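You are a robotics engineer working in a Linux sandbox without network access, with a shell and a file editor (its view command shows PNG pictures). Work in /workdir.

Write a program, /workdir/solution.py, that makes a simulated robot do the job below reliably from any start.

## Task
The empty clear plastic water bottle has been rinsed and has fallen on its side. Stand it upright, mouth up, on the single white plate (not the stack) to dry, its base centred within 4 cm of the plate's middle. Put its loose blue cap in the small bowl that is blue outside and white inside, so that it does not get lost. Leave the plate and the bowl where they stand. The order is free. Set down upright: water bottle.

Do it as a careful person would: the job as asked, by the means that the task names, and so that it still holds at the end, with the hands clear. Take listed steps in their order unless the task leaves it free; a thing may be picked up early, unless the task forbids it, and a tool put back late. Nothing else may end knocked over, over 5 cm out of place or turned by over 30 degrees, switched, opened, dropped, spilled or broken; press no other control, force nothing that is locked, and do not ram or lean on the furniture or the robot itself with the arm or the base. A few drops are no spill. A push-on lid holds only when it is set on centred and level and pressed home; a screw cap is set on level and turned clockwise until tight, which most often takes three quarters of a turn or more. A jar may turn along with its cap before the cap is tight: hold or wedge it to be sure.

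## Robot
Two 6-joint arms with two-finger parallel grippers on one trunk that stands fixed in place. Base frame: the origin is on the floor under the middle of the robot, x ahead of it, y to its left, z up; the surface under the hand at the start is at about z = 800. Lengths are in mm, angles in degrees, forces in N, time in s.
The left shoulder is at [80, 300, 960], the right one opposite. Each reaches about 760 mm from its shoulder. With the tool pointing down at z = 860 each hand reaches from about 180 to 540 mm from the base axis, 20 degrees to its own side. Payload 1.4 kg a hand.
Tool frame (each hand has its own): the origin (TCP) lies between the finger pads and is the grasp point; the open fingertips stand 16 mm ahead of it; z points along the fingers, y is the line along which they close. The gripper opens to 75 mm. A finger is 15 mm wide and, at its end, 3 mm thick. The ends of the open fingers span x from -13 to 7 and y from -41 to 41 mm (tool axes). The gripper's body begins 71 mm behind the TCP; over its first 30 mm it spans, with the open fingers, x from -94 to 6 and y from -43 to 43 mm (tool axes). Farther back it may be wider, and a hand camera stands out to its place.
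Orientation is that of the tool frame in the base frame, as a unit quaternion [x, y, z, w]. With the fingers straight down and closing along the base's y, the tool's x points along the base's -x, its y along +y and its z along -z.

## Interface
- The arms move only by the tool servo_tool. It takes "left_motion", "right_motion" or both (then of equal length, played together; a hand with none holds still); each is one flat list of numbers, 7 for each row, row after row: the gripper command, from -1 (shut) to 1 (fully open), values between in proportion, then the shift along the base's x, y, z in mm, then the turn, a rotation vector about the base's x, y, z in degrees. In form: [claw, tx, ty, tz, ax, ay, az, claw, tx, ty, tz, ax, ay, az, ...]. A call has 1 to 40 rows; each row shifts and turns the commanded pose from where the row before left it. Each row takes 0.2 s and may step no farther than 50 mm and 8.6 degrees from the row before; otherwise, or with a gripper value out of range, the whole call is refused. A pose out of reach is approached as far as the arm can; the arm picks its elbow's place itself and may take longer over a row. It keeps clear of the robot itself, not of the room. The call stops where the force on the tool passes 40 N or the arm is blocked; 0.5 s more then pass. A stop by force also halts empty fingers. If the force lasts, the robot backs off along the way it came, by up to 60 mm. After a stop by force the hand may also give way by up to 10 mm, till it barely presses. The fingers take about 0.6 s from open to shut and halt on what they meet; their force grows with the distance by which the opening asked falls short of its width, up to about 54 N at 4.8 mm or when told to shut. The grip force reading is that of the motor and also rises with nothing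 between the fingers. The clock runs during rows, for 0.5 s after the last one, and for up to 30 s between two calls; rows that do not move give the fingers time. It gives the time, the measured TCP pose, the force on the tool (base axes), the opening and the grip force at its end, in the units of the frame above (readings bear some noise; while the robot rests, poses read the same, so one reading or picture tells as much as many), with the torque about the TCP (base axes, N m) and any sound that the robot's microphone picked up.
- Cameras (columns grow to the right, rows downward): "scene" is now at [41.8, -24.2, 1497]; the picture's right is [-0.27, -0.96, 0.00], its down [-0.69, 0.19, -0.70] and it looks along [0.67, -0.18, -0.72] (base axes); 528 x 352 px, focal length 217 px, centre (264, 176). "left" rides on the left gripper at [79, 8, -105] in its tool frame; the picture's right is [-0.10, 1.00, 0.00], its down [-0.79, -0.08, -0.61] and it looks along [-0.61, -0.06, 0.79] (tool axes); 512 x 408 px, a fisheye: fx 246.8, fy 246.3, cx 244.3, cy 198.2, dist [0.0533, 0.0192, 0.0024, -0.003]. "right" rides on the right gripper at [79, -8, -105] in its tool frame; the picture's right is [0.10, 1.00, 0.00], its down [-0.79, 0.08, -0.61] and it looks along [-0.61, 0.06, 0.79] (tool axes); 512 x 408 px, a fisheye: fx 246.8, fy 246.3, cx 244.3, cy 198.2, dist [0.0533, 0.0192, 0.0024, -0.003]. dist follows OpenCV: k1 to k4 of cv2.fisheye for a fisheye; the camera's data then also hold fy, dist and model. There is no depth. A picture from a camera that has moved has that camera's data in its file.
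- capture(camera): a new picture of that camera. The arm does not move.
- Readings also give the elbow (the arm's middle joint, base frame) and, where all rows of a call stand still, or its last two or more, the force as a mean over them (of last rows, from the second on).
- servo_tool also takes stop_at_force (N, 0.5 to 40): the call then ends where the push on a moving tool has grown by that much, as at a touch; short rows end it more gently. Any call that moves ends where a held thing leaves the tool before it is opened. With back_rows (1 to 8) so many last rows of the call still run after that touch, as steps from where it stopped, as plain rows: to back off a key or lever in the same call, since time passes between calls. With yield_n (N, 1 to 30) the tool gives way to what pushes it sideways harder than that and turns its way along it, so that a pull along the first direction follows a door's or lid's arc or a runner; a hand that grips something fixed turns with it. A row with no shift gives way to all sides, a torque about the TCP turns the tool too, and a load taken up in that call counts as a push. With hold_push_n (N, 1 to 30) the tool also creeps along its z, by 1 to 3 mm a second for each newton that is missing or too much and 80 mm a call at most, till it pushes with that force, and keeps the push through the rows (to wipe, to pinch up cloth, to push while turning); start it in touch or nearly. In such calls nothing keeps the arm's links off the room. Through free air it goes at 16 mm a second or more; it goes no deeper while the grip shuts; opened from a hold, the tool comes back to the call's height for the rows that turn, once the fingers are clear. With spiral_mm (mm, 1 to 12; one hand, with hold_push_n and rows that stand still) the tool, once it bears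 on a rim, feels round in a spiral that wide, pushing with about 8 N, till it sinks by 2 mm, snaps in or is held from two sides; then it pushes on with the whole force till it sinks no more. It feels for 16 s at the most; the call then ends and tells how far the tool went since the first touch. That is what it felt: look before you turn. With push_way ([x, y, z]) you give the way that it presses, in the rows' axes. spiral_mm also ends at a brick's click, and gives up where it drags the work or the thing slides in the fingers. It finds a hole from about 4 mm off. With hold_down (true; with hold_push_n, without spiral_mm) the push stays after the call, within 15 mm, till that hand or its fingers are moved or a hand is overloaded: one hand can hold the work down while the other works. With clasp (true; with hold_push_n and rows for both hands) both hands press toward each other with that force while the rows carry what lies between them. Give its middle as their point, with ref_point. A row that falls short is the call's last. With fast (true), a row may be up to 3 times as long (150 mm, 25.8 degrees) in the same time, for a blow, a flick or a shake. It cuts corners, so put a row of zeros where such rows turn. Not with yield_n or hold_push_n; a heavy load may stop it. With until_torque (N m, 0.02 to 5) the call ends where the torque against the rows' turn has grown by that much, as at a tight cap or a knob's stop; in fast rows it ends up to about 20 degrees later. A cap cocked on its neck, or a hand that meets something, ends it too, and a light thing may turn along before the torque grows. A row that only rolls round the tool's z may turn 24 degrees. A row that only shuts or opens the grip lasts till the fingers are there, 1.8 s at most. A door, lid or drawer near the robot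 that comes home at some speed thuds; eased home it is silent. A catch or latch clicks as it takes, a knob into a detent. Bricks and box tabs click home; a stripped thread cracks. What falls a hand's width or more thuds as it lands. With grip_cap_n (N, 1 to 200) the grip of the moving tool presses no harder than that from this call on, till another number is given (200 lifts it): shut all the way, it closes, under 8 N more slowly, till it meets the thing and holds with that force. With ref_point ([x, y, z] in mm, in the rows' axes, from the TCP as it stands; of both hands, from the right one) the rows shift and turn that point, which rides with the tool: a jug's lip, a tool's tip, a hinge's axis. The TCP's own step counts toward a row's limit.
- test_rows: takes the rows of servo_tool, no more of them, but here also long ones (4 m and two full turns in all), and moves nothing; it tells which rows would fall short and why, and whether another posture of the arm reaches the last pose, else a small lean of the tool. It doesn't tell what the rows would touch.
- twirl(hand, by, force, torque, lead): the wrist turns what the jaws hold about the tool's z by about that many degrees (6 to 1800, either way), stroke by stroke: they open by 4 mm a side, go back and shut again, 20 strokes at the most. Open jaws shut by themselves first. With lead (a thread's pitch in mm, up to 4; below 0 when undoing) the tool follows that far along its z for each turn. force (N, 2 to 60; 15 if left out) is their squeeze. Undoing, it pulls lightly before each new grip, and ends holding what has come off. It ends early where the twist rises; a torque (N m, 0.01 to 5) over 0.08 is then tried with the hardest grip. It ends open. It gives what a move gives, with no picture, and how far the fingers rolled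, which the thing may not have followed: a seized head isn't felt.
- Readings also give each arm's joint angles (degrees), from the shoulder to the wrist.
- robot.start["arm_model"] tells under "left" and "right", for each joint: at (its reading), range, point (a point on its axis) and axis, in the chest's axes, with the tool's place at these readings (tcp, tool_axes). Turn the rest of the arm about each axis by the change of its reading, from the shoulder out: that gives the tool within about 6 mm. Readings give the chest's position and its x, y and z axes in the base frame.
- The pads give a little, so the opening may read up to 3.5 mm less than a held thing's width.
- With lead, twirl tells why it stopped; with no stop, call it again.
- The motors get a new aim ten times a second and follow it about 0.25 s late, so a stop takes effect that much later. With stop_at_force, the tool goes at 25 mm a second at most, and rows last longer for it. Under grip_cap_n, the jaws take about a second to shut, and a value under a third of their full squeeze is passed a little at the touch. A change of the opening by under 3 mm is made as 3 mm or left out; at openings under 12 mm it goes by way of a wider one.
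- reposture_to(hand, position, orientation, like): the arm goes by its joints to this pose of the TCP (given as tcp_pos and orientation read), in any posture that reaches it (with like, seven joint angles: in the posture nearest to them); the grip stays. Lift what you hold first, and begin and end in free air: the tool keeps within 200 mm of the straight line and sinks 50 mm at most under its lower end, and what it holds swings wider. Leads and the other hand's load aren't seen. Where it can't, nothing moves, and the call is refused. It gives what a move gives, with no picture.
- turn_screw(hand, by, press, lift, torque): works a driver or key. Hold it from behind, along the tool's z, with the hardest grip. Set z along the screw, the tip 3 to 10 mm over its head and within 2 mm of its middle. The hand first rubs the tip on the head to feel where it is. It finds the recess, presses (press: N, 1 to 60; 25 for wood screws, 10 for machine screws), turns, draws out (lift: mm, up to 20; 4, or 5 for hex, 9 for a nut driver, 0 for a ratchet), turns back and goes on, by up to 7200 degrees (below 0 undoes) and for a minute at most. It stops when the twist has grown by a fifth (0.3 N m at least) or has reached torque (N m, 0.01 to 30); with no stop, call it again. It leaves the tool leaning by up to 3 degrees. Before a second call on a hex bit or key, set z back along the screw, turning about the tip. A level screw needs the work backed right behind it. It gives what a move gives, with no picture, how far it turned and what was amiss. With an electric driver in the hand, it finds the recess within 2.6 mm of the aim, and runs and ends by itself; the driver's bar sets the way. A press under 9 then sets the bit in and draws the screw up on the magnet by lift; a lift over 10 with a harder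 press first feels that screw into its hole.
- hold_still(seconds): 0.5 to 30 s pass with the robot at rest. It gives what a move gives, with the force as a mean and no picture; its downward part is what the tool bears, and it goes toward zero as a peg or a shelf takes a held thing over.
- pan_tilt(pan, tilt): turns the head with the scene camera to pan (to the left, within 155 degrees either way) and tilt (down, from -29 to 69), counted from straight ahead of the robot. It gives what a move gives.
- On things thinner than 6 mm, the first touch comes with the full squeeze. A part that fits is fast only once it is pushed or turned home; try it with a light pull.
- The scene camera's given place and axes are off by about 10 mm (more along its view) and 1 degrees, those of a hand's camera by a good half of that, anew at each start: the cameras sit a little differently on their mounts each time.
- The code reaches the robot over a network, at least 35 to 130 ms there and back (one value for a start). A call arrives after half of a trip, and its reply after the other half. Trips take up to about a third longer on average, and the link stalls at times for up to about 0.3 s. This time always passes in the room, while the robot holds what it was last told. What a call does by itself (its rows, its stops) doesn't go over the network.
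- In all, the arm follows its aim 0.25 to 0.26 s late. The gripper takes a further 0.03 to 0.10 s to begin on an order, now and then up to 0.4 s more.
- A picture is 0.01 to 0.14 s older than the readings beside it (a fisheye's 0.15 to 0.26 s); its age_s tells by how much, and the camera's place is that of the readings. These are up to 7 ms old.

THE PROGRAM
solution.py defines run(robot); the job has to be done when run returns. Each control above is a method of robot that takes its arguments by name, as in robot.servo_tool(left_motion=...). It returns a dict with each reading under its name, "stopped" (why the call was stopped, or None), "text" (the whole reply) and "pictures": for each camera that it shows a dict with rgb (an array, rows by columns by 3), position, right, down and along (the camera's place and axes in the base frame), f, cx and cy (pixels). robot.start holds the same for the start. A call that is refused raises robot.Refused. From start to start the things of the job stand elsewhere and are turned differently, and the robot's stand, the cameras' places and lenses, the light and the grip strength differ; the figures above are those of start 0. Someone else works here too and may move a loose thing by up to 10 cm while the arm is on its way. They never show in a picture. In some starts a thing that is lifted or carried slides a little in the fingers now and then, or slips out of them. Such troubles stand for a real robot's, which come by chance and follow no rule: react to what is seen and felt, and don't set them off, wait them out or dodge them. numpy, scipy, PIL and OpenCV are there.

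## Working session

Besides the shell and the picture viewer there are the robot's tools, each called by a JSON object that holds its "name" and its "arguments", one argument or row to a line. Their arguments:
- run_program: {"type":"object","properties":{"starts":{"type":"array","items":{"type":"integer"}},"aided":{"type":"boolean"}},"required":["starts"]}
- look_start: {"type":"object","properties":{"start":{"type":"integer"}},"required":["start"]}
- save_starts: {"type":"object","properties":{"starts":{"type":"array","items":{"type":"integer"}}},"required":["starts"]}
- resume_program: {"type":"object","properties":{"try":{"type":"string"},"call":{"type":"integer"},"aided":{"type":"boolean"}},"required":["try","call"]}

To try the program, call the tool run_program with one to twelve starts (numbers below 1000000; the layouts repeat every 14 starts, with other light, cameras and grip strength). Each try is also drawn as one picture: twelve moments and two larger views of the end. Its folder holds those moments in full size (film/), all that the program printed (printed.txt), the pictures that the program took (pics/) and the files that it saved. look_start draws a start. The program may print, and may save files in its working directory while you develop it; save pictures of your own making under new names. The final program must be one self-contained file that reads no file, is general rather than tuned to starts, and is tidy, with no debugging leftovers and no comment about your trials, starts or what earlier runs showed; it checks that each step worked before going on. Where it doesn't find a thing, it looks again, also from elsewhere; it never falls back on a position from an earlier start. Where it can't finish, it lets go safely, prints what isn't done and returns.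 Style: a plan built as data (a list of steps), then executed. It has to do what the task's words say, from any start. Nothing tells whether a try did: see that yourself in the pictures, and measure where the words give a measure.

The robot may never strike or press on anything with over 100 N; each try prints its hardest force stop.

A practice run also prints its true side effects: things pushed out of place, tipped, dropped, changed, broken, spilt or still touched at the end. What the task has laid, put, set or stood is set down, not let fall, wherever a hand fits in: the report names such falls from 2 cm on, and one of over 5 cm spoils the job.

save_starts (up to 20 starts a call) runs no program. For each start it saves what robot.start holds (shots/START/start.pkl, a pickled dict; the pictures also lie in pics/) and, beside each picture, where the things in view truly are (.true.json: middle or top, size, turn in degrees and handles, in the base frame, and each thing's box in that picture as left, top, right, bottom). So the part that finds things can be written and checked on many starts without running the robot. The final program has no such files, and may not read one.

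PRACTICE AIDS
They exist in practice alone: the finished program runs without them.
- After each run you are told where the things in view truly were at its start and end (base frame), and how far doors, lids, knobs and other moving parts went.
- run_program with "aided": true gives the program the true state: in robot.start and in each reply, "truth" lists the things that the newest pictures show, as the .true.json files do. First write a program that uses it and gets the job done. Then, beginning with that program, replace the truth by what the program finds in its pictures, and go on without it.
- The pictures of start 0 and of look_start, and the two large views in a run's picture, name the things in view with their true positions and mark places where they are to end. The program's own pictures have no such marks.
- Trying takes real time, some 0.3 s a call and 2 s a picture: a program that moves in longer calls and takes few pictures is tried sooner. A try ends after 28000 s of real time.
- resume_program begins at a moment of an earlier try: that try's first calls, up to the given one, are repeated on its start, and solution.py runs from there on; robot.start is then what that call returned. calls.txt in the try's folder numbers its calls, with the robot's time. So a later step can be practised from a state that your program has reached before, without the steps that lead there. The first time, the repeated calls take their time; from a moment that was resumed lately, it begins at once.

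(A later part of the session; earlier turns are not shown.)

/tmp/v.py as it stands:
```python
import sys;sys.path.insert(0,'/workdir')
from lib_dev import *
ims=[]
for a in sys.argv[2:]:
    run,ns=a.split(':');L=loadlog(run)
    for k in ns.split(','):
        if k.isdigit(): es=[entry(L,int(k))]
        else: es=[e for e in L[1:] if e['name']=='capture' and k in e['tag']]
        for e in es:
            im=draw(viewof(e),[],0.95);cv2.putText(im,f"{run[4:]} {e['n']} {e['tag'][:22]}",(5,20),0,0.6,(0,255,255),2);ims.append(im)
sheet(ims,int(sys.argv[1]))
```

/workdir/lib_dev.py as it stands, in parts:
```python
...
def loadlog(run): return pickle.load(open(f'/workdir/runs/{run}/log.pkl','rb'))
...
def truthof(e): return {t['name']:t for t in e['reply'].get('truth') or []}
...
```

{"name": "run_program", "arguments": {
  "starts": [40,42,45,49,50,51,52,53,54,55],
  "aided": true
}}

```text
start 40: the program ran to its end; ended at 353 s after 188 calls; force stops 0; side effects: water bottle was dropped, not set down; picture: runs/013_start40/film.png
truly, at the start (base frame, mm): water bottle middle [525.0, 113.0, 848.0], turned 55.0 degrees; side plate middle [538.0, 31.0, 810.0], turned -107.0 degrees; lid middle [450.0, -200.0, 806.0], turned -90.0 degrees; rice bowl middle [534.0, -305.0, 829.0], turned -179.0 degrees; sink stopper middle [530.0, 280.0, 813.0], turned 0.0 degrees; top left unit drawer middle [499.0, 605.0, 689.0], slid to 0.0 (shut 0.0, open 273.0); sesame oil bottle middle [766.0, 491.0, 870.0], turned -30.0 degrees; bottle cap middle [766.0, 491.0, 917.0], turned -30.0 degrees; blue colander middle [801.0, -396.0, 860.0], turned -90.0 degrees; top right unit drawer middle [499.0, -675.0, 688.0], slid to 0.0 (shut 0.0, open 273.0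); vinegar bottle middle [821.0, 449.0, 880.0], turned -20.0 degrees
truly, at the end (base frame, mm): water bottle middle [570.0, 36.0, 838.0], turned -82.0 degrees; side plate middle [538.0, 31.0, 810.0], turned -107.0 degrees; lid middle [535.0, -302.0, 814.0], turned -102.0 degrees; rice bowl middle [538.0, -314.0, 829.0], turned -179.0 degrees; sink stopper middle [530.0, 280.0, 813.0], turned 0.0 degrees; top left unit drawer middle [499.0, 605.0, 689.0], slid to 0.0 (shut 0.0, open 273.0); top right unit drawer middle [499.0, -675.0, 688.0], slid to 0.0 (shut 0.0, open 273.0); bottle cap middle [766.0, 491.0, 917.0], turned -30.0 degrees
truly, parts that move: top left unit drawer slides from 0 (shut) to 273 (open) mm: 0 at the start, 0 to 0 on the way, 0 at the end; top right unit drawer slides from 0 (shut) to 273 (open) mm: 0 at the start, 0 to 0 on the way, 0 at the end; right sink cupboard door turns from 0 (shut) to 108 (open) degrees: 0 at the start, 0 to 0 on the way, 0 at the end; left sink cupboard door turns from 0 (shut) to 108 (open) degrees: 0 at the start, 0 to 0 on the way, 0 at the end
   !! injected drop in turn_bottle at 0.79
   STOP 46 injected: the held thing left the tool
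Setback while trying to stand the bottle on the plate: the left arm stopped: injected: the held thing left the tool
   !! truth moved 64 water bottle [509.0, -189.0, 832.0] [511.0, -181.0, 832.0]
   !! truth moved 64 lid [535.0, -305.0, 814.0] [530.0, -283.0, 821.0]
   !! truth moved 64 rice bowl [534.0, -305.0, 829.0] [529.0, -281.0, 840.0]
   !! truth moved 68 rice bowl [527.0, -284.0, 840.0] [532.0, -288.0, 840.0]
   !! truth moved 69 rice bowl [532.0, -288.0, 840.0] [538.0, -314.0, 829.0]
   STOP 71 stopped in row 21 (right hand): the held thing left the tool; the commanded pose is now the measured one
Setback while trying to stand the bottle on the plate: the right arm stopped: stopped in row 21 (right hand): the held thing left the tool; the commanded pose is now the measured one
Setback while trying to stand the bottle on the plate: the bottle is no longer where it was
Setback while trying to stand the bottle on the plate: the bottle is no longer where it was
Setback while trying to stand the bottle on the plate: the bottle is no longer where it was
Setback while trying to stand the bottle on the plate: the bottle is no longer where it was
Not done: stand the bottle on the plate

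start 42: the program ran to its end; ended at 216 s after 117 calls; force stops 0; side effects: none; picture: runs/013_start42/film.png
truly, at the start (base frame, mm): water bottle middle [530.0, 135.0, 837.0], turned -100.0 degrees; side plate middle [489.0, -22.0, 810.0], turned 6.0 degrees; lid middle [450.0, -200.0, 806.0], turned -90.0 degrees; rice bowl middle [455.0, -305.0, 829.0], turned -83.0 degrees; sink stopper middle [530.0, 280.0, 813.0], turned 0.0 degrees; top left unit drawer middle [499.0, 605.0, 689.0], slid to 0.0 (shut 0.0, open 273.0); sesame oil bottle middle [766.0, 491.0, 870.0], turned -30.0 degrees; bottle cap middle [766.0, 491.0, 917.0], turned -30.0 degrees; blue colander middle [801.0, -396.0, 860.0], turned -90.0 degrees; top right unit drawer middle [499.0, -675.0, 688.0], slid to 0.0 (shut 0.0, open 273.0); vinegar bottle middle [821.0, 449.0, 880.0], turned -20.0 degrees
truly, at the end (base frame, mm): water bottle middle [488.0, -17.0, 913.0], turned -52.0 degrees; side plate middle [489.0, -22.0, 810.0], turned 6.0 degrees; lid middle [456.0, -321.0, 814.0], turned 166.0 degrees; rice bowl middle [461.0, -318.0, 829.0], turned -87.0 degrees; sink stopper middle [530.0, 280.0, 813.0], turned 0.0 degrees; top left unit drawer middle [499.0, 605.0, 689.0], slid to 0.0 (shut 0.0, open 273.0); top right unit drawer middle [499.0, -675.0, 688.0], slid to 0.0 (shut 0.0, open 273.0); bottle cap middle [766.0, 491.0, 917.0], turned -30.0 degrees
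truly, parts that move: top left unit drawer slides from 0 (shut) to 273 (open) mm: 0 at the start, 0 to 0 on the way, 0 at the end; top right unit drawer slides from 0 (shut) to 273 (open) mm: 0 at the start, 0 to 0 on the way, 0 at the end; right sink cupboard door turns from 0 (shut) to 108 (open) degrees: 0 at the start, 0 to 0 on the way, 0 at the end; left sink cupboard door turns from 0 (shut) to 108 (open) degrees: 0 at the start, 0 to 0 on the way, 0 at the end
   !! injected drop in carry_cap at 0.47
   STOP 20 injected: the held thing left the tool
Setback while trying to put the cap in the bowl: the right arm stopped: injected: the held thing left the tool
Setback while trying to put the cap in the bowl: the cap is no longer where it was
   !! truth moved 33 lid [450.0, -248.0, 865.0] [448.0, -242.0, 806.0]
Setback while trying to put the cap in the bowl: the cap is no longer where it was
   !! truth moved 63 rice bowl [456.0, -307.0, 829.0] [460.0, -315.0, 829.0]
Done: the bottle stands on the plate, the cap is in the bowl.

start 45: the program ran to its end; ended at 132 s after 65 calls; force stops 0; side effects: none; picture: runs/013_start45/film.png
truly, at the start (base frame, mm): water bottle middle [485.0, 132.0, 834.0], turned 176.0 degrees; side plate middle [434.0, -56.0, 810.0], turned -98.0 degrees; lid middle [400.0, -200.0, 806.0], turned -90.0 degrees; rice bowl middle [472.0, -295.0, 829.0], turned 179.0 degrees; sink stopper middle [480.0, 280.0, 813.0], turned 0.0 degrees; top left unit drawer middle [449.0, 605.0, 689.0], slid to 0.0 (shut 0.0, open 273.0); blue colander middle [751.0, -396.0, 860.0], turned -90.0 degrees; sesame oil bottle middle [716.0, 491.0, 870.0], turned -30.0 degrees; bottle cap middle [716.0, 491.0, 917.0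], turned -30.0 degrees; vinegar bottle middle [771.0, 449.0, 880.0], turned -20.0 degrees; bottle cap middle [771.0, 449.0, 954.0], turned -20.0 degrees; chilli oil bottle middle [763.0, 506.0, 877.0], turned -50.0 degrees; bottle cap middle [763.0, 506.0, 930.0], turned -50.0 degrees; top right unit drawer middle [449.0, -675.0, 688.0], slid to 0.0 (shut 0.0, open 273.0); jar lid middle [738.0, 578.0, 902.0], turned -90.0 degrees; nail brush middle [630.0, -670.0, 817.0], turned -75.0 degrees
truly, at the end (base frame, mm): water bottle middle [440.0, -45.0, 913.0], turned -60.0 degrees; side plate middle [434.0, -56.0, 810.0], turned -98.0 degrees; lid middle [469.0, -296.0, 814.0], turned -116.0 degrees; rice bowl middle [472.0, -295.0, 829.0], turned 179.0 degrees; sink stopper middle [480.0, 280.0, 813.0], turned 0.0 degrees; top left unit drawer middle [449.0, 605.0, 689.0], slid to 0.0 (shut 0.0, open 273.0); bottle cap middle [716.0, 491.0, 917.0], turned -30.0 degrees; top right unit drawer middle [449.0, -675.0, 688.0], slid to 0.0 (shut 0.0, open 273.0); sesame oil bottle middle [716.0, 491.0, 870.0], turned -30.0 degrees; nail brush middle [630.0, -670.0, 817.0], turned -75.0 degrees; jar lid middle [738.0, 578.0, 902.0], turned -90.0 degrees; bottle cap middle [771.0, 449.0, 954.0], turned -20.0 degrees; bottle cap middle [763.0, 506.0, 930.0], turned -50.0 degrees; blue colander middle [751.0, -396.0, 860.0], turned -90.0 degrees
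truly, parts that move: top left unit drawer slides from 0 (shut) to 273 (open) mm: 0 at the start, 0 to 0 on the way, 0 at the end; top right unit drawer slides from 0 (shut) to 273 (open) mm: 0 at the start, 0 to 0 on the way, 0 at the end; right sink cupboard door turns from 0 (shut) to 108 (open) degrees: 0 at the start, 0 to 0 on the way, 0 at the end; left sink cupboard door turns from 0 (shut) to 108 (open) degrees: 0 at the start, 0 to 0 on the way, 0 at the end
   !! injected drop in turn_bottle at 0.99
   STOP 46 injected: the held thing left the tool
Setback while trying to stand the bottle on the plate: the left arm stopped: injected: the held thing left the tool
Done: the bottle stands on the plate, the cap is in the bowl.

start 49: the program ran to its end; ended at 167 s after 96 calls; force stops 0; side effects: none; picture: runs/013_start49/film.png
truly, at the start (base frame, mm): water bottle middle [537.0, 115.0, 847.0], turned 134.0 degrees; side plate middle [532.0, 35.0, 810.0], turned 60.0 degrees; lid middle [450.0, -200.0, 806.0], turned -90.0 degrees; rice bowl middle [495.0, -325.0, 829.0], turned -37.0 degrees; sink stopper middle [530.0, 280.0, 813.0], turned 0.0 degrees; top left unit drawer middle [499.0, 605.0, 689.0], slid to 0.0 (shut 0.0, open 273.0); blue colander middle [801.0, -396.0, 860.0], turned -90.0 degrees; sesame oil bottle middle [766.0, 491.0, 870.0], turned -30.0 degrees; bottle cap middle [766.0, 491.0, 917.0], turned -30.0 degrees; top right unit drawer middle [499.0, -675.0, 688.0], slid to 0.0 (shut 0.0, open 273.0)
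truly, at the end (base frame, mm): water bottle middle [521.0, 39.0, 913.0], turned -78.0 degrees; side plate middle [532.0, 35.0, 810.0], turned 59.0 degrees; lid middle [495.0, -327.0, 814.0], turned -110.0 degrees; rice bowl middle [495.0, -325.0, 829.0], turned -37.0 degrees; sink stopper middle [530.0, 280.0, 813.0], turned 0.0 degrees; top left unit drawer middle [499.0, 605.0, 689.0], slid to 0.0 (shut 0.0, open 273.0); top right unit drawer middle [499.0, -675.0, 688.0], slid to 0.0 (shut 0.0, open 273.0); bottle cap middle [766.0, 491.0, 917.0], turned -30.0 degrees
truly, parts that move: top left unit drawer slides from 0 (shut) to 273 (open) mm: 0 at the start, 0 to 0 on the way, 0 at the end; top right unit drawer slides from 0 (shut) to 273 (open) mm: 0 at the start, 0 to 0 on the way, 0 at the end; right sink cupboard door turns from 0 (shut) to 108 (open) degrees: 0 at the start, 0 to 0 on the way, 0 at the end; second right unit drawer slides from 0 (shut) to 273 (open) mm: 0 at the start, 0 to 0 on the way, 0 at the end; left sink cupboard door turns from 0 (shut) to 108 (open) degrees: 0 at the start, 0 to 0 on the way, 0 at the end
   !! injected drop in carry_cap at 0.39
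   STOP 22 injected: the held thing left the tool
Setback while trying to put the cap in the bowl: the right arm stopped: injected: the held thing left the tool
Done: the bottle stands on the plate, the cap is in the bowl.

start 50: the program ran to its end; ended at 131 s after 69 calls; force stops 0; side effects: none; picture: runs/013_start50/film.png
truly, at the start (base frame, mm): water bottle middle [532.0, 87.0, 836.0], turned -180.0 degrees; side plate middle [567.0, -74.0, 810.0], turned -145.0 degrees; lid middle [450.0, -250.0, 806.0], turned -90.0 degrees; rice bowl middle [504.0, -385.0, 829.0], turned 138.0 degrees; sink stopper middle [530.0, 230.0, 813.0], turned 0.0 degrees; top left unit drawer middle [499.0, 555.0, 689.0], slid to 0.0 (shut 0.0, open 273.0); sesame oil bottle middle [766.0, 441.0, 870.0], turned -30.0 degrees; bottle cap middle [766.0, 441.0, 917.0], turned -30.0 degrees; blue colander middle [801.0, -446.0, 860.0], turned -90.0 degrees; second left unit drawer middle [499.0, 555.0, 555.0], slid to 0.0 (shut 0.0, open 273.0); vinegar bottle middle [821.0, 399.0, 880.0], turned -20.0 degrees; bottle cap middle [821.0, 399.0, 954.0], turned -20.0 degrees; chilli oil bottle middle [813.0, 456.0, 877.0], turned -50.0 degrees; bottle cap middle [813.0, 456.0, 930.0], turned -50.0 degrees
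truly, at the end (base frame, mm): water bottle middle [557.0, -69.0, 913.0], turned -65.0 degrees; side plate middle [567.0, -74.0, 810.0], turned -145.0 degrees; lid middle [510.0, -395.0, 814.0], turned 165.0 degrees; rice bowl middle [504.0, -385.0, 829.0], turned 138.0 degrees; sink stopper middle [530.0, 230.0, 813.0], turned 0.0 degrees; top left unit drawer middle [499.0, 555.0, 689.0], slid to 0.0 (shut 0.0, open 273.0); bottle cap middle [766.0, 441.0, 917.0], turned -30.0 degrees; top right unit drawer middle [499.0, -725.0, 688.0], slid to 0.0 (shut 0.0, open 273.0)
truly, parts that move: top left unit drawer slides from 0 (shut) to 273 (open) mm: 0 at the start, 0 to 0 on the way, 0 at the end; second left unit drawer slides from 0 (shut) to 273 (open) mm: 0 at the start, 0 to 0 on the way, 0 at the end; top right unit drawer slides from 0 (shut) to 273 (open) mm: 0 at the start, 0 to 0 on the way, 0 at the end; right sink cupboard door turns from 0 (shut) to 108 (open) degrees: 0 at the start, 0 to 0 on the way, 0 at the end; left sink cupboard door turns from 0 (shut) to 108 (open) degrees: 0 at the start, 0 to 0 on the way, 0 at the end
   !! injected drop in carry_cap at 0.78
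   STOP 19 injected: the held thing left the tool
Setback while trying to put the cap in the bowl: the right arm stopped: injected: the held thing left the tool
Done: the bottle stands on the plate, the cap is in the bowl.

start 51: the simulator could not run this start; take another

start 52: the program ran to its end; ended at 122 s after 68 calls; force stops 0; side effects: none; picture: runs/013_start52/film.png
truly, at the start (base frame, mm): water bottle middle [519.0, 126.0, 850.0], turned -44.0 degrees; side plate middle [488.0, 27.0, 810.0], turned -137.0 degrees; lid middle [450.0, -200.0, 806.0], turned -90.0 degrees; rice bowl middle [446.0, -320.0, 829.0], turned -154.0 degrees; sink stopper middle [530.0, 280.0, 813.0], turned 0.0 degrees; top left unit drawer middle [499.0, 605.0, 689.0], slid to 0.0 (shut 0.0, open 273.0); sesame oil bottle middle [766.0, 491.0, 870.0], turned -30.0 degrees; bottle cap middle [766.0, 491.0, 917.0], turned -30.0 degrees; blue colander middle [801.0, -396.0, 860.0], turned -90.0 degrees; top right unit drawer middle [499.0, -675.0, 688.0], slid to 0.0 (shut 0.0, open 273.0); vinegar bottle middle [821.0, 449.0, 880.0], turned -20.0 degrees
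truly, at the end (base frame, mm): water bottle middle [488.0, 29.0, 913.0], turned -28.0 degrees; side plate middle [488.0, 27.0, 810.0], turned -137.0 degrees; lid middle [444.0, -318.0, 814.0], turned -80.0 degrees; rice bowl middle [446.0, -320.0, 829.0], turned -154.0 degrees; sink stopper middle [530.0, 280.0, 813.0], turned 0.0 degrees; top left unit drawer middle [499.0, 605.0, 689.0], slid to 0.0 (shut 0.0, open 273.0); top right unit drawer middle [499.0, -675.0, 688.0], slid to 0.0 (shut 0.0, open 273.0); bottle cap middle [766.0, 491.0, 917.0], turned -30.0 degrees
truly, parts that move: top left unit drawer slides from 0 (shut) to 273 (open) mm: 0 at the start, 0 to 0 on the way, 0 at the end; top right unit drawer slides from 0 (shut) to 273 (open) mm: 0 at the start, 0 to 0 on the way, 0 at the end; right sink cupboard door turns from 0 (shut) to 108 (open) degrees: 0 at the start, 0 to 0 on the way, 0 at the end; left sink cupboard door turns from 0 (shut) to 108 (open) degrees: 0 at the start, 0 to 0 on the way, 0 at the end
   !! injected drop in carry_cap at 0.69
   STOP 20 injected: the held thing left the tool
Setback while trying to put the cap in the bowl: the right arm stopped: injected: the held thing left the tool
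Done: the bottle stands on the plate, the cap is in the bowl.

start 53: the program ran to its end; ended at 199 s after 100 calls; force stops 0; side effects: none; picture: runs/013_start53/film.png
truly, at the start (base frame, mm): water bottle middle [535.0, 132.0, 834.0], turned 176.0 degrees; side plate middle [548.0, -67.0, 810.0], turned 91.0 degrees; lid middle [450.0, -200.0, 806.0], turned -90.0 degrees; rice bowl middle [514.0, -329.0, 829.0], turned 73.0 degrees; sink stopper middle [530.0, 280.0, 813.0], turned 0.0 degrees; top left unit drawer middle [499.0, 605.0, 689.0], slid to 0.0 (shut 0.0, open 273.0); sesame oil bottle middle [766.0, 491.0, 870.0], turned -30.0 degrees; bottle cap middle [766.0, 491.0, 917.0], turned -30.0 degrees; blue colander middle [801.0, -396.0, 860.0], turned -90.0 degrees; top right unit drawer middle [499.0, -675.0, 688.0], slid to 0.0 (shut 0.0, open 273.0); vinegar bottle middle [821.0, 449.0, 880.0], turned -20.0 degrees
truly, at the end (base frame, mm): water bottle middle [547.0, -65.0, 913.0], turned 56.0 degrees; side plate middle [548.0, -67.0, 810.0], turned 91.0 degrees; lid middle [512.0, -330.0, 814.0], turned -107.0 degrees; rice bowl middle [514.0, -329.0, 829.0], turned 73.0 degrees; sink stopper middle [530.0, 280.0, 813.0], turned 0.0 degrees; top left unit drawer middle [499.0, 605.0, 689.0], slid to 0.0 (shut 0.0, open 273.0); top right unit drawer middle [499.0, -675.0, 688.0], slid to 0.0 (shut 0.0, open 273.0)
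truly, parts that move: top left unit drawer slides from 0 (shut) to 273 (open) mm: 0 at the start, 0 to 0 on the way, 0 at the end; top right unit drawer slides from 0 (shut) to 273 (open) mm: 0 at the start, 0 to 0 on the way, 0 at the end; right sink cupboard door turns from 0 (shut) to 108 (open) degrees: 0 at the start, 0 to 0 on the way, 0 at the end; second right unit drawer slides from 0 (shut) to 273 (open) mm: 0 at the start, 0 to 0 on the way, 0 at the end; left sink cupboard door turns from 0 (shut) to 108 (open) degrees: 0 at the start, 0 to 0 on the way, 0 at the end
   !! injected drop in turn_bottle at 0.71
   STOP 48 injected: the held thing left the tool
Setback while trying to stand the bottle on the plate: the left arm stopped: injected: the held thing left the tool
Done: the bottle stands on the plate, the cap is in the bowl.

start 54: the program ran to its end; ended at 191 s after 104 calls; force stops 0; side effects: none; picture: runs/013_start54/film.png
truly, at the start (base frame, mm): water bottle middle [538.0, 114.0, 848.0], turned 131.0 degrees; side plate middle [538.0, 31.0, 810.0], turned -107.0 degrees; lid middle [450.0, -200.0, 806.0], turned -90.0 degrees; rice bowl middle [534.0, -305.0, 829.0], turned -179.0 degrees; sink stopper middle [530.0, 280.0, 813.0], turned 0.0 degrees; top left unit drawer middle [499.0, 605.0, 689.0], slid to 0.0 (shut 0.0, open 273.0); blue colander middle [801.0, -396.0, 860.0], turned -90.0 degrees; sesame oil bottle middle [766.0, 491.0, 870.0], turned -30.0 degrees; bottle cap middle [766.0, 491.0, 917.0], turned -30.0 degrees; top right unit drawer middle [499.0, -675.0, 688.0], slid to 0.0 (shut 0.0, open 273.0); vinegar bottle middle [821.0, 449.0, 880.0], turned -20.0 degrees
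truly, at the end (base frame, mm): water bottle middle [538.0, 36.0, 913.0], turned -81.0 degrees; side plate middle [538.0, 32.0, 810.0], turned -105.0 degrees; lid middle [533.0, -307.0, 814.0], turned -104.0 degrees; rice bowl middle [534.0, -305.0, 829.0], turned -179.0 degrees; sink stopper middle [530.0, 281.0, 813.0], turned 0.0 degrees; top left unit drawer middle [499.0, 605.0, 689.0], slid to 0.0 (shut 0.0, open 273.0); top right unit drawer middle [499.0, -675.0, 688.0], slid to 0.0 (shut 0.0, open 273.0); bottle cap middle [766.0, 491.0, 917.0], turned -30.0 degrees
truly, parts that move: top left unit drawer slides from 0 (shut) to 273 (open) mm: 0 at the start, 0 to 0 on the way, 0 at the end; top right unit drawer slides from 0 (shut) to 273 (open) mm: 0 at the start, 0 to 0 on the way, 0 at the end; right sink cupboard door turns from 0 (shut) to 108 (open) degrees: 0 at the start, 0 to 0 on the way, 0 at the end; left sink cupboard door turns from 0 (shut) to 108 (open) degrees: 0 at the start, 0 to 0 on the way, 0 at the end
   !! injected drop in turn_bottle at 0.93
   STOP 44 injected: the held thing left the tool
Setback while trying to stand the bottle on the plate: the left arm stopped: injected: the held thing left the tool
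   !! truth moved 58 water bottle [551.0, 165.0, 846.0] [547.0, 166.0, 846.0]
Done: the bottle stands on the plate, the cap is in the bowl.

start 55: the program ran to its end; ended at 165 s after 90 calls; force stops 0; side effects: none; picture: runs/013_start55/film.png
truly, at the start (base frame, mm): water bottle middle [536.0, 125.0, 832.0], turned 173.0 degrees; side plate middle [596.0, -72.0, 810.0], turned 94.0 degrees; lid middle [450.0, -200.0, 806.0], turned -90.0 degrees; rice bowl middle [507.0, -336.0, 829.0], turned 178.0 degrees; sink stopper middle [530.0, 280.0, 813.0], turned 0.0 degrees; top left unit drawer middle [499.0, 605.0, 689.0], slid to 0.0 (shut 0.0, open 273.0); blue colander middle [801.0, -396.0, 860.0], turned -90.0 degrees; sesame oil bottle middle [766.0, 491.0, 870.0], turned -30.0 degrees; bottle cap middle [766.0, 491.0, 917.0], turned -30.0 degrees; top right unit drawer middle [499.0, -675.0, 688.0], slid to 0.0 (shut 0.0, open 273.0)
truly, at the end (base frame, mm): water bottle middle [584.0, -66.0, 913.0], turned -69.0 degrees; side plate middle [596.0, -72.0, 810.0], turned 94.0 degrees; lid middle [509.0, -337.0, 814.0], turned -106.0 degrees; rice bowl middle [507.0, -336.0, 829.0], turned 178.0 degrees; sink stopper middle [530.0, 280.0, 813.0], turned 0.0 degrees; top left unit drawer middle [499.0, 605.0, 689.0], slid to 0.0 (shut 0.0, open 273.0); top right unit drawer middle [499.0, -675.0, 688.0], slid to 0.0 (shut 0.0, open 273.0); bottle cap middle [766.0, 491.0, 917.0], turned -30.0 degrees
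truly, parts that move: top left unit drawer slides from 0 (shut) to 273 (open) mm: 0 at the start, 0 to 0 on the way, 0 at the end; top right unit drawer slides from 0 (shut) to 273 (open) mm: 0 at the start, 0 to 0 on the way, 0 at the end; right sink cupboard door turns from 0 (shut) to 108 (open) degrees: 0 at the start, 0 to 0 on the way, 0 at the end; second right unit drawer slides from 0 (shut) to 273 (open) mm: 0 at the start, 0 to 0 on the way, 0 at the end; left sink cupboard door turns from 0 (shut) to 108 (open) degrees: 0 at the start, 0 to 0 on the way, 0 at the end
   !! injected drop in carry_cap at 0.43
   STOP 20 injected: the held thing left the tool
Setback while trying to put the cap in the bowl: the right arm stopped: injected: the held thing left the tool
Done: the bottle stands on the plate, the cap is in the bowl.
```

```bash
cd /workdir; sed -n '/injected drop/,$p' runs/013_start40/trace.txt | grep -v -E " look " | cut -c1-170 | head -90
```

```text
   !! injected drop in turn_bottle at 0.79
   STOP 46 injected: the held thing left the tool
Setback while trying to stand the bottle on the plate: the left arm stopped: injected: the held thing left the tool
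48 t93 left slide [471.  77. 973.] err [-2.3 -0.8 -1.4] 0.4deg slack 39 lean 61 gap 0.0
49 grip 1.00 -> 74.4 0.1
50 t98 left travel [ 330.  435. 1000.] err [-0.5 -0.3  5.2] 0.7deg slack 14 lean 15 gap 74.4
     hint plate 0.54 at [534.  29. 819.] err [-4.1 -2.  -0.2]  | plate 0.25 at [704. -85. 819.] err [ 165.8 -116.1   -0.1] 
     hint bowl 0.81 at [ 541. -304.  857.] err [7.  1.4 0.1]  | bowl 0.80 at [ 538. -302.  859.] err [3.8 2.6 2.1] 
     hint bottle 0.29 at [ 493. -192.  838.] err [-16.2  -2.7   6.4] tilt 87.9/90 hd -100 | bottle 0.29 at [ 464. -178.  842.] err [-44.9  11.3   9.9] tilt 85.4/90 hd -56
     hint 
53 t106 left travel [448.  78. 985.] err [-0.7  0.3  2.8] 0.7deg slack 45 lean 38 gap 74.4
     sight plate 0.64 at [540.  29. 824.] err [ 1.5 -2.1  5.3] 
55 t111 left travel [ 330.  435. 1000.] err [-0.9 -0.2  3.5] 0.6deg slack 13 lean 15 gap 74.4
56 t114 right travel [ 454. -187. 1002.] err [-0.9 -1.4 -1.2] 0.3deg slack 5 lean 15 gap 74.6
     sight bottle 0.76 at [ 509. -185.  832.] err [-0.4  3.6  0.2] tilt 90.2/90 hd -23
     sight plate 0.93 at [538.  32. 821.] err [0.1 1.1 2.3] 
     grasp right (12, 0, 1, 3) margin 8.4 deeper 0 inward [ 0.2  0.4 -0.9]
     grasp right (12, 0, 1, 3) margin 8.4 deeper 0 inward [ 0.2  0.4 -0.9]
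58 grip 1.00 -> 74.6 0.1
59 t121 right travel [ 488. -233.  928.] err [-1.4 -0.2  0.7] 0.4deg slack 3 lean 30 gap 74.6
     track bottle 0.75 at [ 508. -187.  836.] err [-1.4  2.2  3.6] tilt 90.1/90 hd -22
     grasp right (12, 0, 1, 3) margin 8.9 deeper 0 inward [ 0.2  0.4 -0.9]
62 t125 right slide [ 493. -207.  886.] err [-0.5 -0.3 -0.2] 0.5deg slack 6 lean 28 gap 74.6
     track bottle 0.74 at [ 507. -185.  834.] err [-2.3  4.1  2.2] tilt 89.4/90 hd -22
   !! truth moved 64 water bottle [509.0, -189.0, 832.0] [511.0, -181.0, 832.0]
   !! truth moved 64 lid [535.0, -305.0, 814.0] [530.0, -283.0, 821.0]
   !! truth moved 64 rice bowl [534.0, -305.0, 829.0] [529.0, -281.0, 840.0]
66 t130 right slide [ 491. -181.  838.] err [-1.3 -1.3 -0.8] 0.4deg slack 18 lean 28 gap 74.6
     track bottle 0.73 at [ 511. -180.  833.] err [1.  2.3 2.3] tilt 89.9/90 hd -23
   !! truth moved 68 rice bowl [527.0, -284.0, 840.0] [532.0, -288.0, 840.0]
68 grip -1.00 -> 61.2 4.8
   !! truth moved 69 rice bowl [532.0, -288.0, 840.0] [538.0, -314.0, 829.0]
69 t135 right slide [ 489. -182.  889.] err [-1.3 -1.4 -6.1] 0.9deg slack 9 lean 29 gap 61.2
     held bottle 0.86 at [ 510. -184.  873.] err [ 5.2  2.6 -0.4] tilt 87.5/92 hd -19 grip [-27.1   3.4   5.7] slant [  4.1 -12.4]
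   STOP 71 stopped in row 21 (right hand): the held thing left the tool; the commanded pose is now the measured one
Setback while trying to stand the bottle on the plate: the right arm stopped: stopped in row 21 (right hand): the held thing left the tool; the commanded pose is now the 
97 touched [882.3, 878.1, 874.0, 870.4, 865.1, 862.8, 858.8, 854.4, 850.4, 849.3, 849.2, 849.6]
98 t170 right slide [471. -39. 876.] err [-0.6 -1.3 -9. ] 1.1deg slack 27 lean 69 gap 0.0
99 grip 1.00 -> 74.9 0.0
100 t176 right travel [ 330. -435. 1000.] err [-1.1 -0.5 -1.2] 0.2deg slack 13 lean 15 gap 74.9
     hint plate 0.57 at [529.  22. 819.] err [-9.4 -9.3 -0.1]  | plate 0.26 at [670.  61. 819.] err [131.5  30.1   0. ] 
     hint bowl 0.84 at [ 539. -318.  857.] err [ 1.2 -4.2 -0.1]  | bowl 0.83 at [ 540. -318.  856.] err [ 2.3 -3.5 -0.6]  | bowl 0.82 at [ 540. -320.  857.] err [ 2.1 -6.
     hint bottle 0.34 at [493.  22. 834.] err [-76.7 -14.3  -4.1] tilt 89.3/90 hd 179 | bottle 0.33 at [493.  22. 834.] err [-76.5 -14.3  -4.2] tilt 89.3/90 hd 179 | bott
     hint cap 0.27 at [ 511. -300.  806.] err [-24.5   2.3  -7.9] 
103 t184 left travel [444.  72. 985.] err [ 0.4 -1.   5.9] 1.2deg slack 44 lean 38 gap 74.4
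     sight plate 0.62 at [537.  29. 821.] err [-0.9 -2.2  1.6] 
105 t187 left travel [463.  51. 994.] err [-1.3  0.7  6.1] 1.3deg slack 6 lean 19 gap 74.4
     sight bottle none
107 t191 left travel [463.  51. 994.] err [ 0.3 -0.7  6.2] 1.2deg slack 6 lean 19 gap 74.4
     sight bottle 0.30 at [572.  33. 833.] err [ 2.3 -2.8 -5.2] tilt 91.0/90 hd 8
     sight plate none
     grasp left (12, 22, 1, 0) margin -8.2 deeper 0 inward [ 0.  -0.4 -0.9]
     grasp left (-12, 22, 1, 3.0) margin -0.5 deeper 0 inward [ 0.  -0.4 -0.9]
109 grip 1.00 -> 74.4 0.0
110 t199 left travel [549.  77. 930.] err [ 2.1 -1.   8.9] 1.8deg slack 18 lean 28 gap 74.4
     track bottle 0.36 at [572.  36. 837.] err [ 2.5 -0.2 -1.2] tilt 88.6/90 hd 7
     grasp left (-12, 22, 1, 3.0) margin 1.6 deeper 0 inward [ 0.1 -0.4 -0.9]
112 t202 left slide [561.  59. 887.] err [-0.2  0.2  0.9] 0.7deg slack 19 lean 29 gap 74.4
     track bottle 0.33 at [571.  33. 839.] err [ 0.9 -3.1  0.7] tilt 87.9/90 hd 7
116 t206 left slide [574.  35. 843.] err [ 0.3 -1.3 -0.8] 0.4deg slack 12 lean 29 gap 74.4
  117 track raised the bottle is no longer where it was
Setback while trying to stand the bottle on the plate: the bottle is no longer where it was
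118 t209 left slide [555.  62. 903.] err [ 0.9 -0.5 -6.4] 0.9deg slack 19 lean 29 gap 74.4
119 grip 1.00 -> 74.4 0.1
120 t214 left travel [ 330.  435. 1000.] err [ 1.9 -1.8  6. ] 1.3deg slack 13 lean 15 gap 74.4
     hint plate 0.56 at [532.  25. 819.] err [-6.4 -5.8  0.1]  | plate 0.25 at [676.  71. 819.] err [138.3  39.9   0.2] 
     hint bowl 0.83 at [ 543. -314.  857.] err [ 4.8 -0.3 -0.1]  | bowl 0.83 at [ 545. -314.  857.] err [ 6.6 -0.5 -0.3] 
     hint bottle 0.33 at [497.  20. 835.] err [-73.5 -15.6  -3.2] tilt 88.1/90 hd -175 | bottle 0.33 at [498.  22. 832.] err [-71.5 -14.   -5.6] tilt 89.1/90 hd -174 | bo
     hint cap 0.30 at [ 514. -303.  806.] err [-21.1  -1.4  -7.9] 
123 t222 left travel [446.  75. 985.] err [ 0.  -0.2  4.1] 0.9deg slack 43 lean 38 gap 74.4
     sight plate 0.61 at [541.  28. 825.] err [ 2.6 -2.8  6.3] 
125 t225 left travel [466.  52. 994.] err [ 0.8 -0.1  6.1] 1.4deg slack 3 lean 19 gap 74.4
     sight bottle 0.30 at [571.  33. 833.] err [ 1.1 -2.8 -4.5] tilt 91.0/90 hd 8
     sight plate 0.64 at [534.  30. 821.] err [-3.6 -1.   2. ] 
     grasp left (12, 22, 1, 0) margin -8.2 deeper 0 inward [ 0.  -0.4 -0.9]
     grasp left (-12, 22, 1, 3.0) margin -0.6 deeper 0 inward [ 0.  -0.4 -0.9]
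127 grip 1.00 -> 74.4 0.0
128 t232 left travel [548.  78. 931.] err [ 0.4 -0.8  7.6] 1.3deg slack 19 lean 28 gap 74.4
     track bottle 0.37 at [572.  35. 837.] err [ 1.5 -0.9 -1.2] tilt 89.1/90 hd 7
     grasp left (-12, 22, 1, 3.0) margin 2.9 deeper 0 inward [ 0.1 -0.4 -0.9]
130 t235 left slide [561.  55. 888.] err [-0.7  1.1  1.3] 0.5deg slack 10 lean 25 gap 74.4
     track bottle 0.27 at [571.  33. 838.] err [ 0.8 -3.3  0.5] tilt 87.9/90 hd 7
132 t238 left slide [574.  35. 843.] err [-1.4  0.1 -0.6] 0.6deg slack 10 lean 27 gap 74.4
  133 track raised the bottle is no longer where it was
Setback while trying to stand the bottle on the plate: the bottle is no longer where it was
135 t242 left slide [552.  59. 905.] err [ 1.3 -1.2  3.6] 1.0deg slack 18 lean 27 gap 74.4
136 grip 1.00 -> 74.4 0.1
137 t247 left travel [ 330.  435. 1000.] err [-0.5 -2.   4.5] 0.8deg slack 13 lean 15 gap 74.4
     hint plate 0.54 at [534.  29. 819.] err [-4.2 -2.3  0.3]  | plate 0.25 at [717.  95. 819.] err [179.4  63.7   0.1] 
     hint bowl 0.82 at [ 545. -313.  857.] err [7.  0.6 0.3] 
```

```bash
cd /workdir && sed -n '/injected drop/,$p' runs/013_start42/trace.txt | grep -v -E " look " | cut -c1-170 | head -56
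```

```text
   !! injected drop in carry_cap at 0.47
   STOP 20 injected: the held thing left the tool
Setback while trying to put the cap in the bowl: the right arm stopped: injected: the held thing left the tool
21 t41 right slide [ 424. -239.  968.] err [ 1.4 -0.5  1.5] 0.2deg slack 18 lean 22 gap 0.0
22 grip 1.00 -> 75.0 0.1
23 t45 right travel [ 330. -435. 1000.] err [ 0.9 -0.1  2.3] 0.4deg slack 13 lean 15 gap 75.0
     hint plate 0.73 at [490.  -2. 819.] err [ 1.  20.3 -0.3]  | plate 0.72 at [488.  -2. 819.] err [-0.8 19.8  0.1]  | plate 0.70 at [494.  -2. 819.] err [ 4.5 20.  -0.4
     hint bowl 0.79 at [ 459. -279.  857.] err [ 4.  26.1 -0.3]  | bowl 0.79 at [ 457. -279.  858.] err [ 2.4 26.1  0.8]  | bowl 0.75 at [ 456. -276.  857.] err [ 1.5 29.
     hint bottle 0.48 at [532. 153. 838.] err [ 2.2 18.2  0.8] tilt 96.5/89 hd -72 | bottle 0.16 at [ 452. -242.  836.] err [ -77.6 -377.2   -0.7] tilt 94.6/89 hd -60 | b
     hint cap 0.63 at [ 493. -240.  807.] err [ 43.   10.9 -57.5]  | cap 0.34 at [ 448. -257.  806.] err [ -2.2  -6.1 -57.5]  | cap 0.26 at [ 701. -386.  806.] err [ 250.
26 t51 right travel [ 440. -280.  955.] err [ 0.1 -0.5  3. ] 0.4deg slack 11 lean 10 gap 75.0
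     sight bowl 0.61 at [ 455. -303.  855.] err [-0.2  1.5 -1.9] 
28 t53 right travel [ 466. -244.  959.] err [ 1.1 -1.6  4. ] 0.4deg slack 4 lean 10 gap 75.0
     sight cap 0.59 at [ 477. -241.  808.] err [ 27.4  10.3 -55.8] 
     sight plate 0.87 at [489. -26. 824.] err [ 0.1 -4.3  5. ] 
30 grip 0.44 -> 54.0 0.1
31 t59 right travel [ 472. -253.  884.] err [1.8 1.7 4. ] 1.2deg slack 18 lean 8 gap 54.0
  32 track raised the cap is no longer where it was
Setback while trying to put the cap in the bowl: the cap is no longer where it was
   !! truth moved 33 lid [450.0, -248.0, 865.0] [448.0, -242.0, 806.0]
33 t62 right slide [ 466. -260.  958.] err [-0.7 -1.1 -3.5] 0.9deg slack 3 lean 10 gap 54.0
34 grip 1.00 -> 75.0 0.1
35 t68 right travel [ 330. -435. 1000.] err [ 0.2 -1.1  2.9] 0.2deg slack 10 lean 15 gap 75.0
     hint plate 0.74 at [499. -11. 819.] err [ 9.9 11.2 -0.2]  | plate 0.74 at [497. -12. 819.] err [ 8.4 10.3  0.3]  | plate 0.29 at [ 284. -308.  819.] err [-204.6 -285
     hint bowl 0.85 at [ 467. -289.  857.] err [12.  15.6 -0. ]  | bowl 0.84 at [ 467. -288.  857.] err [12.3 17.4  0.1]  | bowl 0.36 at [ 635. -617.  857.] err [ 180.3 -
     hint bottle 0.73 at [543. 148. 834.] err [13.4 12.9 -2.9] tilt 94.6/89 hd -86 | bottle 0.61 at [539. 144. 843.] err [8.6 9.4 5.8] tilt 97.6/89 hd -70 | bottle 0.15 a
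     hint cap 0.72 at [ 463. -228.  806.] err [15.4 13.9 -0.4]  | cap 0.71 at [ 461. -227.  807.] err [12.5 15.4  1. ]  | cap 0.70 at [ 463. -234.  806.] err [14.9  8.  -
38 t74 right travel [ 448. -290.  955.] err [0.7 0.6 4.5] 0.6deg slack 7 lean 10 gap 75.0
     sight bowl 0.74 at [ 458. -304.  859.] err [3.3 0.7 1.6] 
40 t76 right travel [ 437. -233.  958.] err [ 1.7 -0.7  2.7] 0.4deg slack 6 lean 10 gap 75.0
     sight cap 0.76 at [ 451. -243.  802.] err [ 3.3 -1.3 -4.3] 
     sight plate 0.84 at [487. -26. 822.] err [-1.9 -4.1  2.8] 
42 grip 0.44 -> 54.0 0.1
43 t84 right travel [ 453. -256.  878.] err [ 2.5 -0.1  3.2] 0.5deg slack 22 lean 8 gap 54.0
  44 track raised the cap is no longer where it was
Setback while trying to put the cap in the bowl: the cap is no longer where it was
45 t86 right slide [ 451. -265.  950.] err [ 0.3 -0.7 -2.9] 0.7deg slack 6 lean 8 gap 54.0
46 grip 1.00 -> 75.0 0.0
47 t93 right travel [ 330. -435. 1000.] err [ 0.6  0.2 -0.6] 0.4deg slack 11 lean 15 gap 75.0
     hint plate 0.72 at [495.  -6. 819.] err [ 6.1 16.3 -0.2]  | plate 0.72 at [493.  -6. 819.] err [ 4.3 15.7  0.4]  | plate 0.71 at [498.  -5. 819.] err [ 8.6 16.9 -0.3
     hint bowl 0.89 at [ 463. -284.  857.] err [ 8.3 21.4 -0. ]  | bowl 0.87 at [ 462. -282.  857.] err [ 6.7 23.5  0. ]  | bowl 0.33 at [ 625. -605.  857.] err [ 169.5 -
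     hint bottle 0.60 at [540. 152. 834.] err [ 9.6 17.5 -2.6] tilt 94.0/89 hd -86 | bottle 0.19 at [ 445. -248.  836.] err [ -84.8 -382.8   -1.3] tilt 90.3/89 hd -33 | b
     hint cap 0.72 at [ 459. -220.  806.] err [10.9 22.1 -0.1]  | cap 0.72 at [ 461. -221.  805.] err [12.6 21.3 -1.2]  | cap 0.27 at [ 706. -384.  806.] err [ 257.6 -142
50 t99 right travel [ 444. -284.  955.] err [ 1.5 -2.   3.1] 0.3deg slack 10 lean 10 gap 75.0
     sight bowl 0.72 at [ 455. -303.  856.] err [-0.4  2.4 -0.9] 
52 t102 right travel [ 433. -225.  959.] err [ 0.8 -1.6  1.7] 0.4deg slack 9 lean 10 gap 75.0
     sight cap 0.74 at [ 450. -244.  803.] err [ 2.3 -2.  -3.3] 
     sight plate 0.84 at [486. -25. 820.] err [-2.8 -2.6  1.2] 
54 grip 0.44 -> 54.0 0.0
55 t109 right travel [ 444. -198.  878.] err [ 1.5 -1.8  3.2] 0.4deg slack 5 lean 30 gap 54.0
     track cap 0.67 at [ 452. -249.  807.] err [ 3.5 -6.5  1. ] 
58 t112 right slide [ 448. -227.  839.] err [-0.3 -0.5 -0.7] 0.1deg slack 6 lean 30 gap 54.0
     track cap 0.56 at [ 451. -250.  805.] err [ 2.9 -8.1 -0.5] 
61 t115 right slide [ 450. -241.  817.] err [-0.7  0.9  0.7] 0.2deg slack 9 lean 30 gap 54.0
     track cap 0.56 at [ 454. -255.  802.] err [  5.7 -13.4  -4.2] 
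   !! truth moved 63 rice bowl [456.0, -307.0, 829.0] [460.0, -315.0, 829.0]
```

```bash
cd /workdir && python3 /tmp/v.py 3 013_start40:60,67,70,102,106,108,111,113,117 2>&1 | tail -3; python3 - <<'E'
import sys;sys.path.insert(0,'/workdir')
from lib_dev import *
L=loadlog('013_start40')
for e in L[1:]:
    if 62<=e['n']<=76: print(e['n'],e['tag'],e['last']['right_tcp_pos'],e['last']['right_finger_gap'],e['last']['right_finger_force'],e['last']['right_wrist_force'],[ (k,v['centre'],v['tilt']) for k,v in truthof(e).items() if k in('water bottle','rice bowl')])
E
```

```text
62 grasp_bottle/pick_bottle [492.6, -207.5, 881.8] 74.6 0.1 [-3.3, -0.8, 0.4] [('water bottle', [509.0, -189.0, 832.0], 90), ('rice bowl', [534.0, -305.0, 829.0], 0)]
63 grasp_bottle/pick_bottle [492.6, -207.5, 881.8] 74.6 0.1 [-3.3, -0.8, 0.4] [('water bottle', [509.0, -189.0, 832.0], 90), ('rice bowl', [534.0, -305.0, 829.0], 0)]
64 grasp_bottle/pick_bottle [489.5, -177.1, 837.1] 74.6 0.1 [-0.5, 0.0, 2.6] [('water bottle', [511.0, -181.0, 832.0], 90), ('rice bowl', [529.0, -281.0, 840.0], 46)]
65 grasp_bottle/pick_bottle [488.5, -179.2, 835.0] 74.6 0.1 [1.2, -0.2, 1.1] [('water bottle', [511.0, -181.0, 832.0], 90), ('rice bowl', [526.0, -282.0, 840.0], 47)]
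66 grasp_bottle/pick_bottle [489.3, -181.9, 834.5] 74.6 0.1 [-4.4, 0.2, 0.7] [('water bottle', [510.0, -182.0, 831.0], 90), ('rice bowl', [527.0, -284.0, 840.0], 47)]
67 grasp_bottle/pick_bottle [489.3, -181.9, 834.5] 74.6 0.1 [-4.4, 0.2, 0.7] [('water bottle', [510.0, -182.0, 831.0], 90), ('rice bowl', [527.0, -284.0, 840.0], 47)]
68 grasp_bottle/pick_bottle [492.5, -182.9, 834.7] 61.2 4.8 [-5.2, 0.4, 1.3] [('water bottle', [509.0, -187.0, 831.0], 90), ('rice bowl', [532.0, -288.0, 840.0], 41)]
69 grasp_bottle/pick_bottle [488.0, -183.3, 878.5] 61.2 5.1 [-0.5, -0.1, -2.0] [('water bottle', [505.0, -187.0, 873.0], 92), ('rice bowl', [538.0, -314.0, 829.0], 0)]
70 grasp_bottle/pick_bottle/outer/held_bottle [488.0, -183.3, 878.5] 61.2 5.1 [-0.5, -0.1, -2.0] [('water bottle', [505.0, -187.0, 873.0], 92), ('rice bowl', [538.0, -314.0, 829.0], 0)]
71 turn_bottle [523.1, -3.8, 936.2] 41.5 0.2 [2.7, 1.2, 0.3] [('water bottle', [570.0, 37.0, 838.0], 90), ('rice bowl', [538.0, -314.0, 829.0], 0)]
72 set_down [524.1, -3.3, 937.4] 11.5 0.1 [-1.1, -1.3, 2.7] [('water bottle', [570.0, 37.0, 838.0], 90), ('rice bowl', [538.0, -314.0, 829.0], 0)]
73 set_down [524.4, -3.0, 935.0] 0.0 0.5 [0.5, 0.3, 1.4] [('water bottle', [570.0, 37.0, 838.0], 90), ('rice bowl', [538.0, -314.0, 829.0], 0)]
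74 set_down [523.5, -3.7, 930.1] 0.0 0.5 [0.1, -0.6, 1.7] [('water bottle', [570.0, 37.0, 838.0], 90), ('rice bowl', [538.0, -314.0, 829.0], 0)]
75 set_down [523.6, -3.6, 926.6] 0.0 0.7 [0.3, -0.4, 2.5] [('water bottle', [570.0, 37.0, 838.0], 90), ('rice bowl', [538.0, -314.0, 829.0], 0)]
76 set_down [523.5, -3.4, 922.9] 0.0 0.6 [-1.9, -1.9, 3.5] [('water bottle', [570.0, 37.0, 838.0], 90), ('rice bowl', [538.0, -314.0, 829.0], 0)]
```

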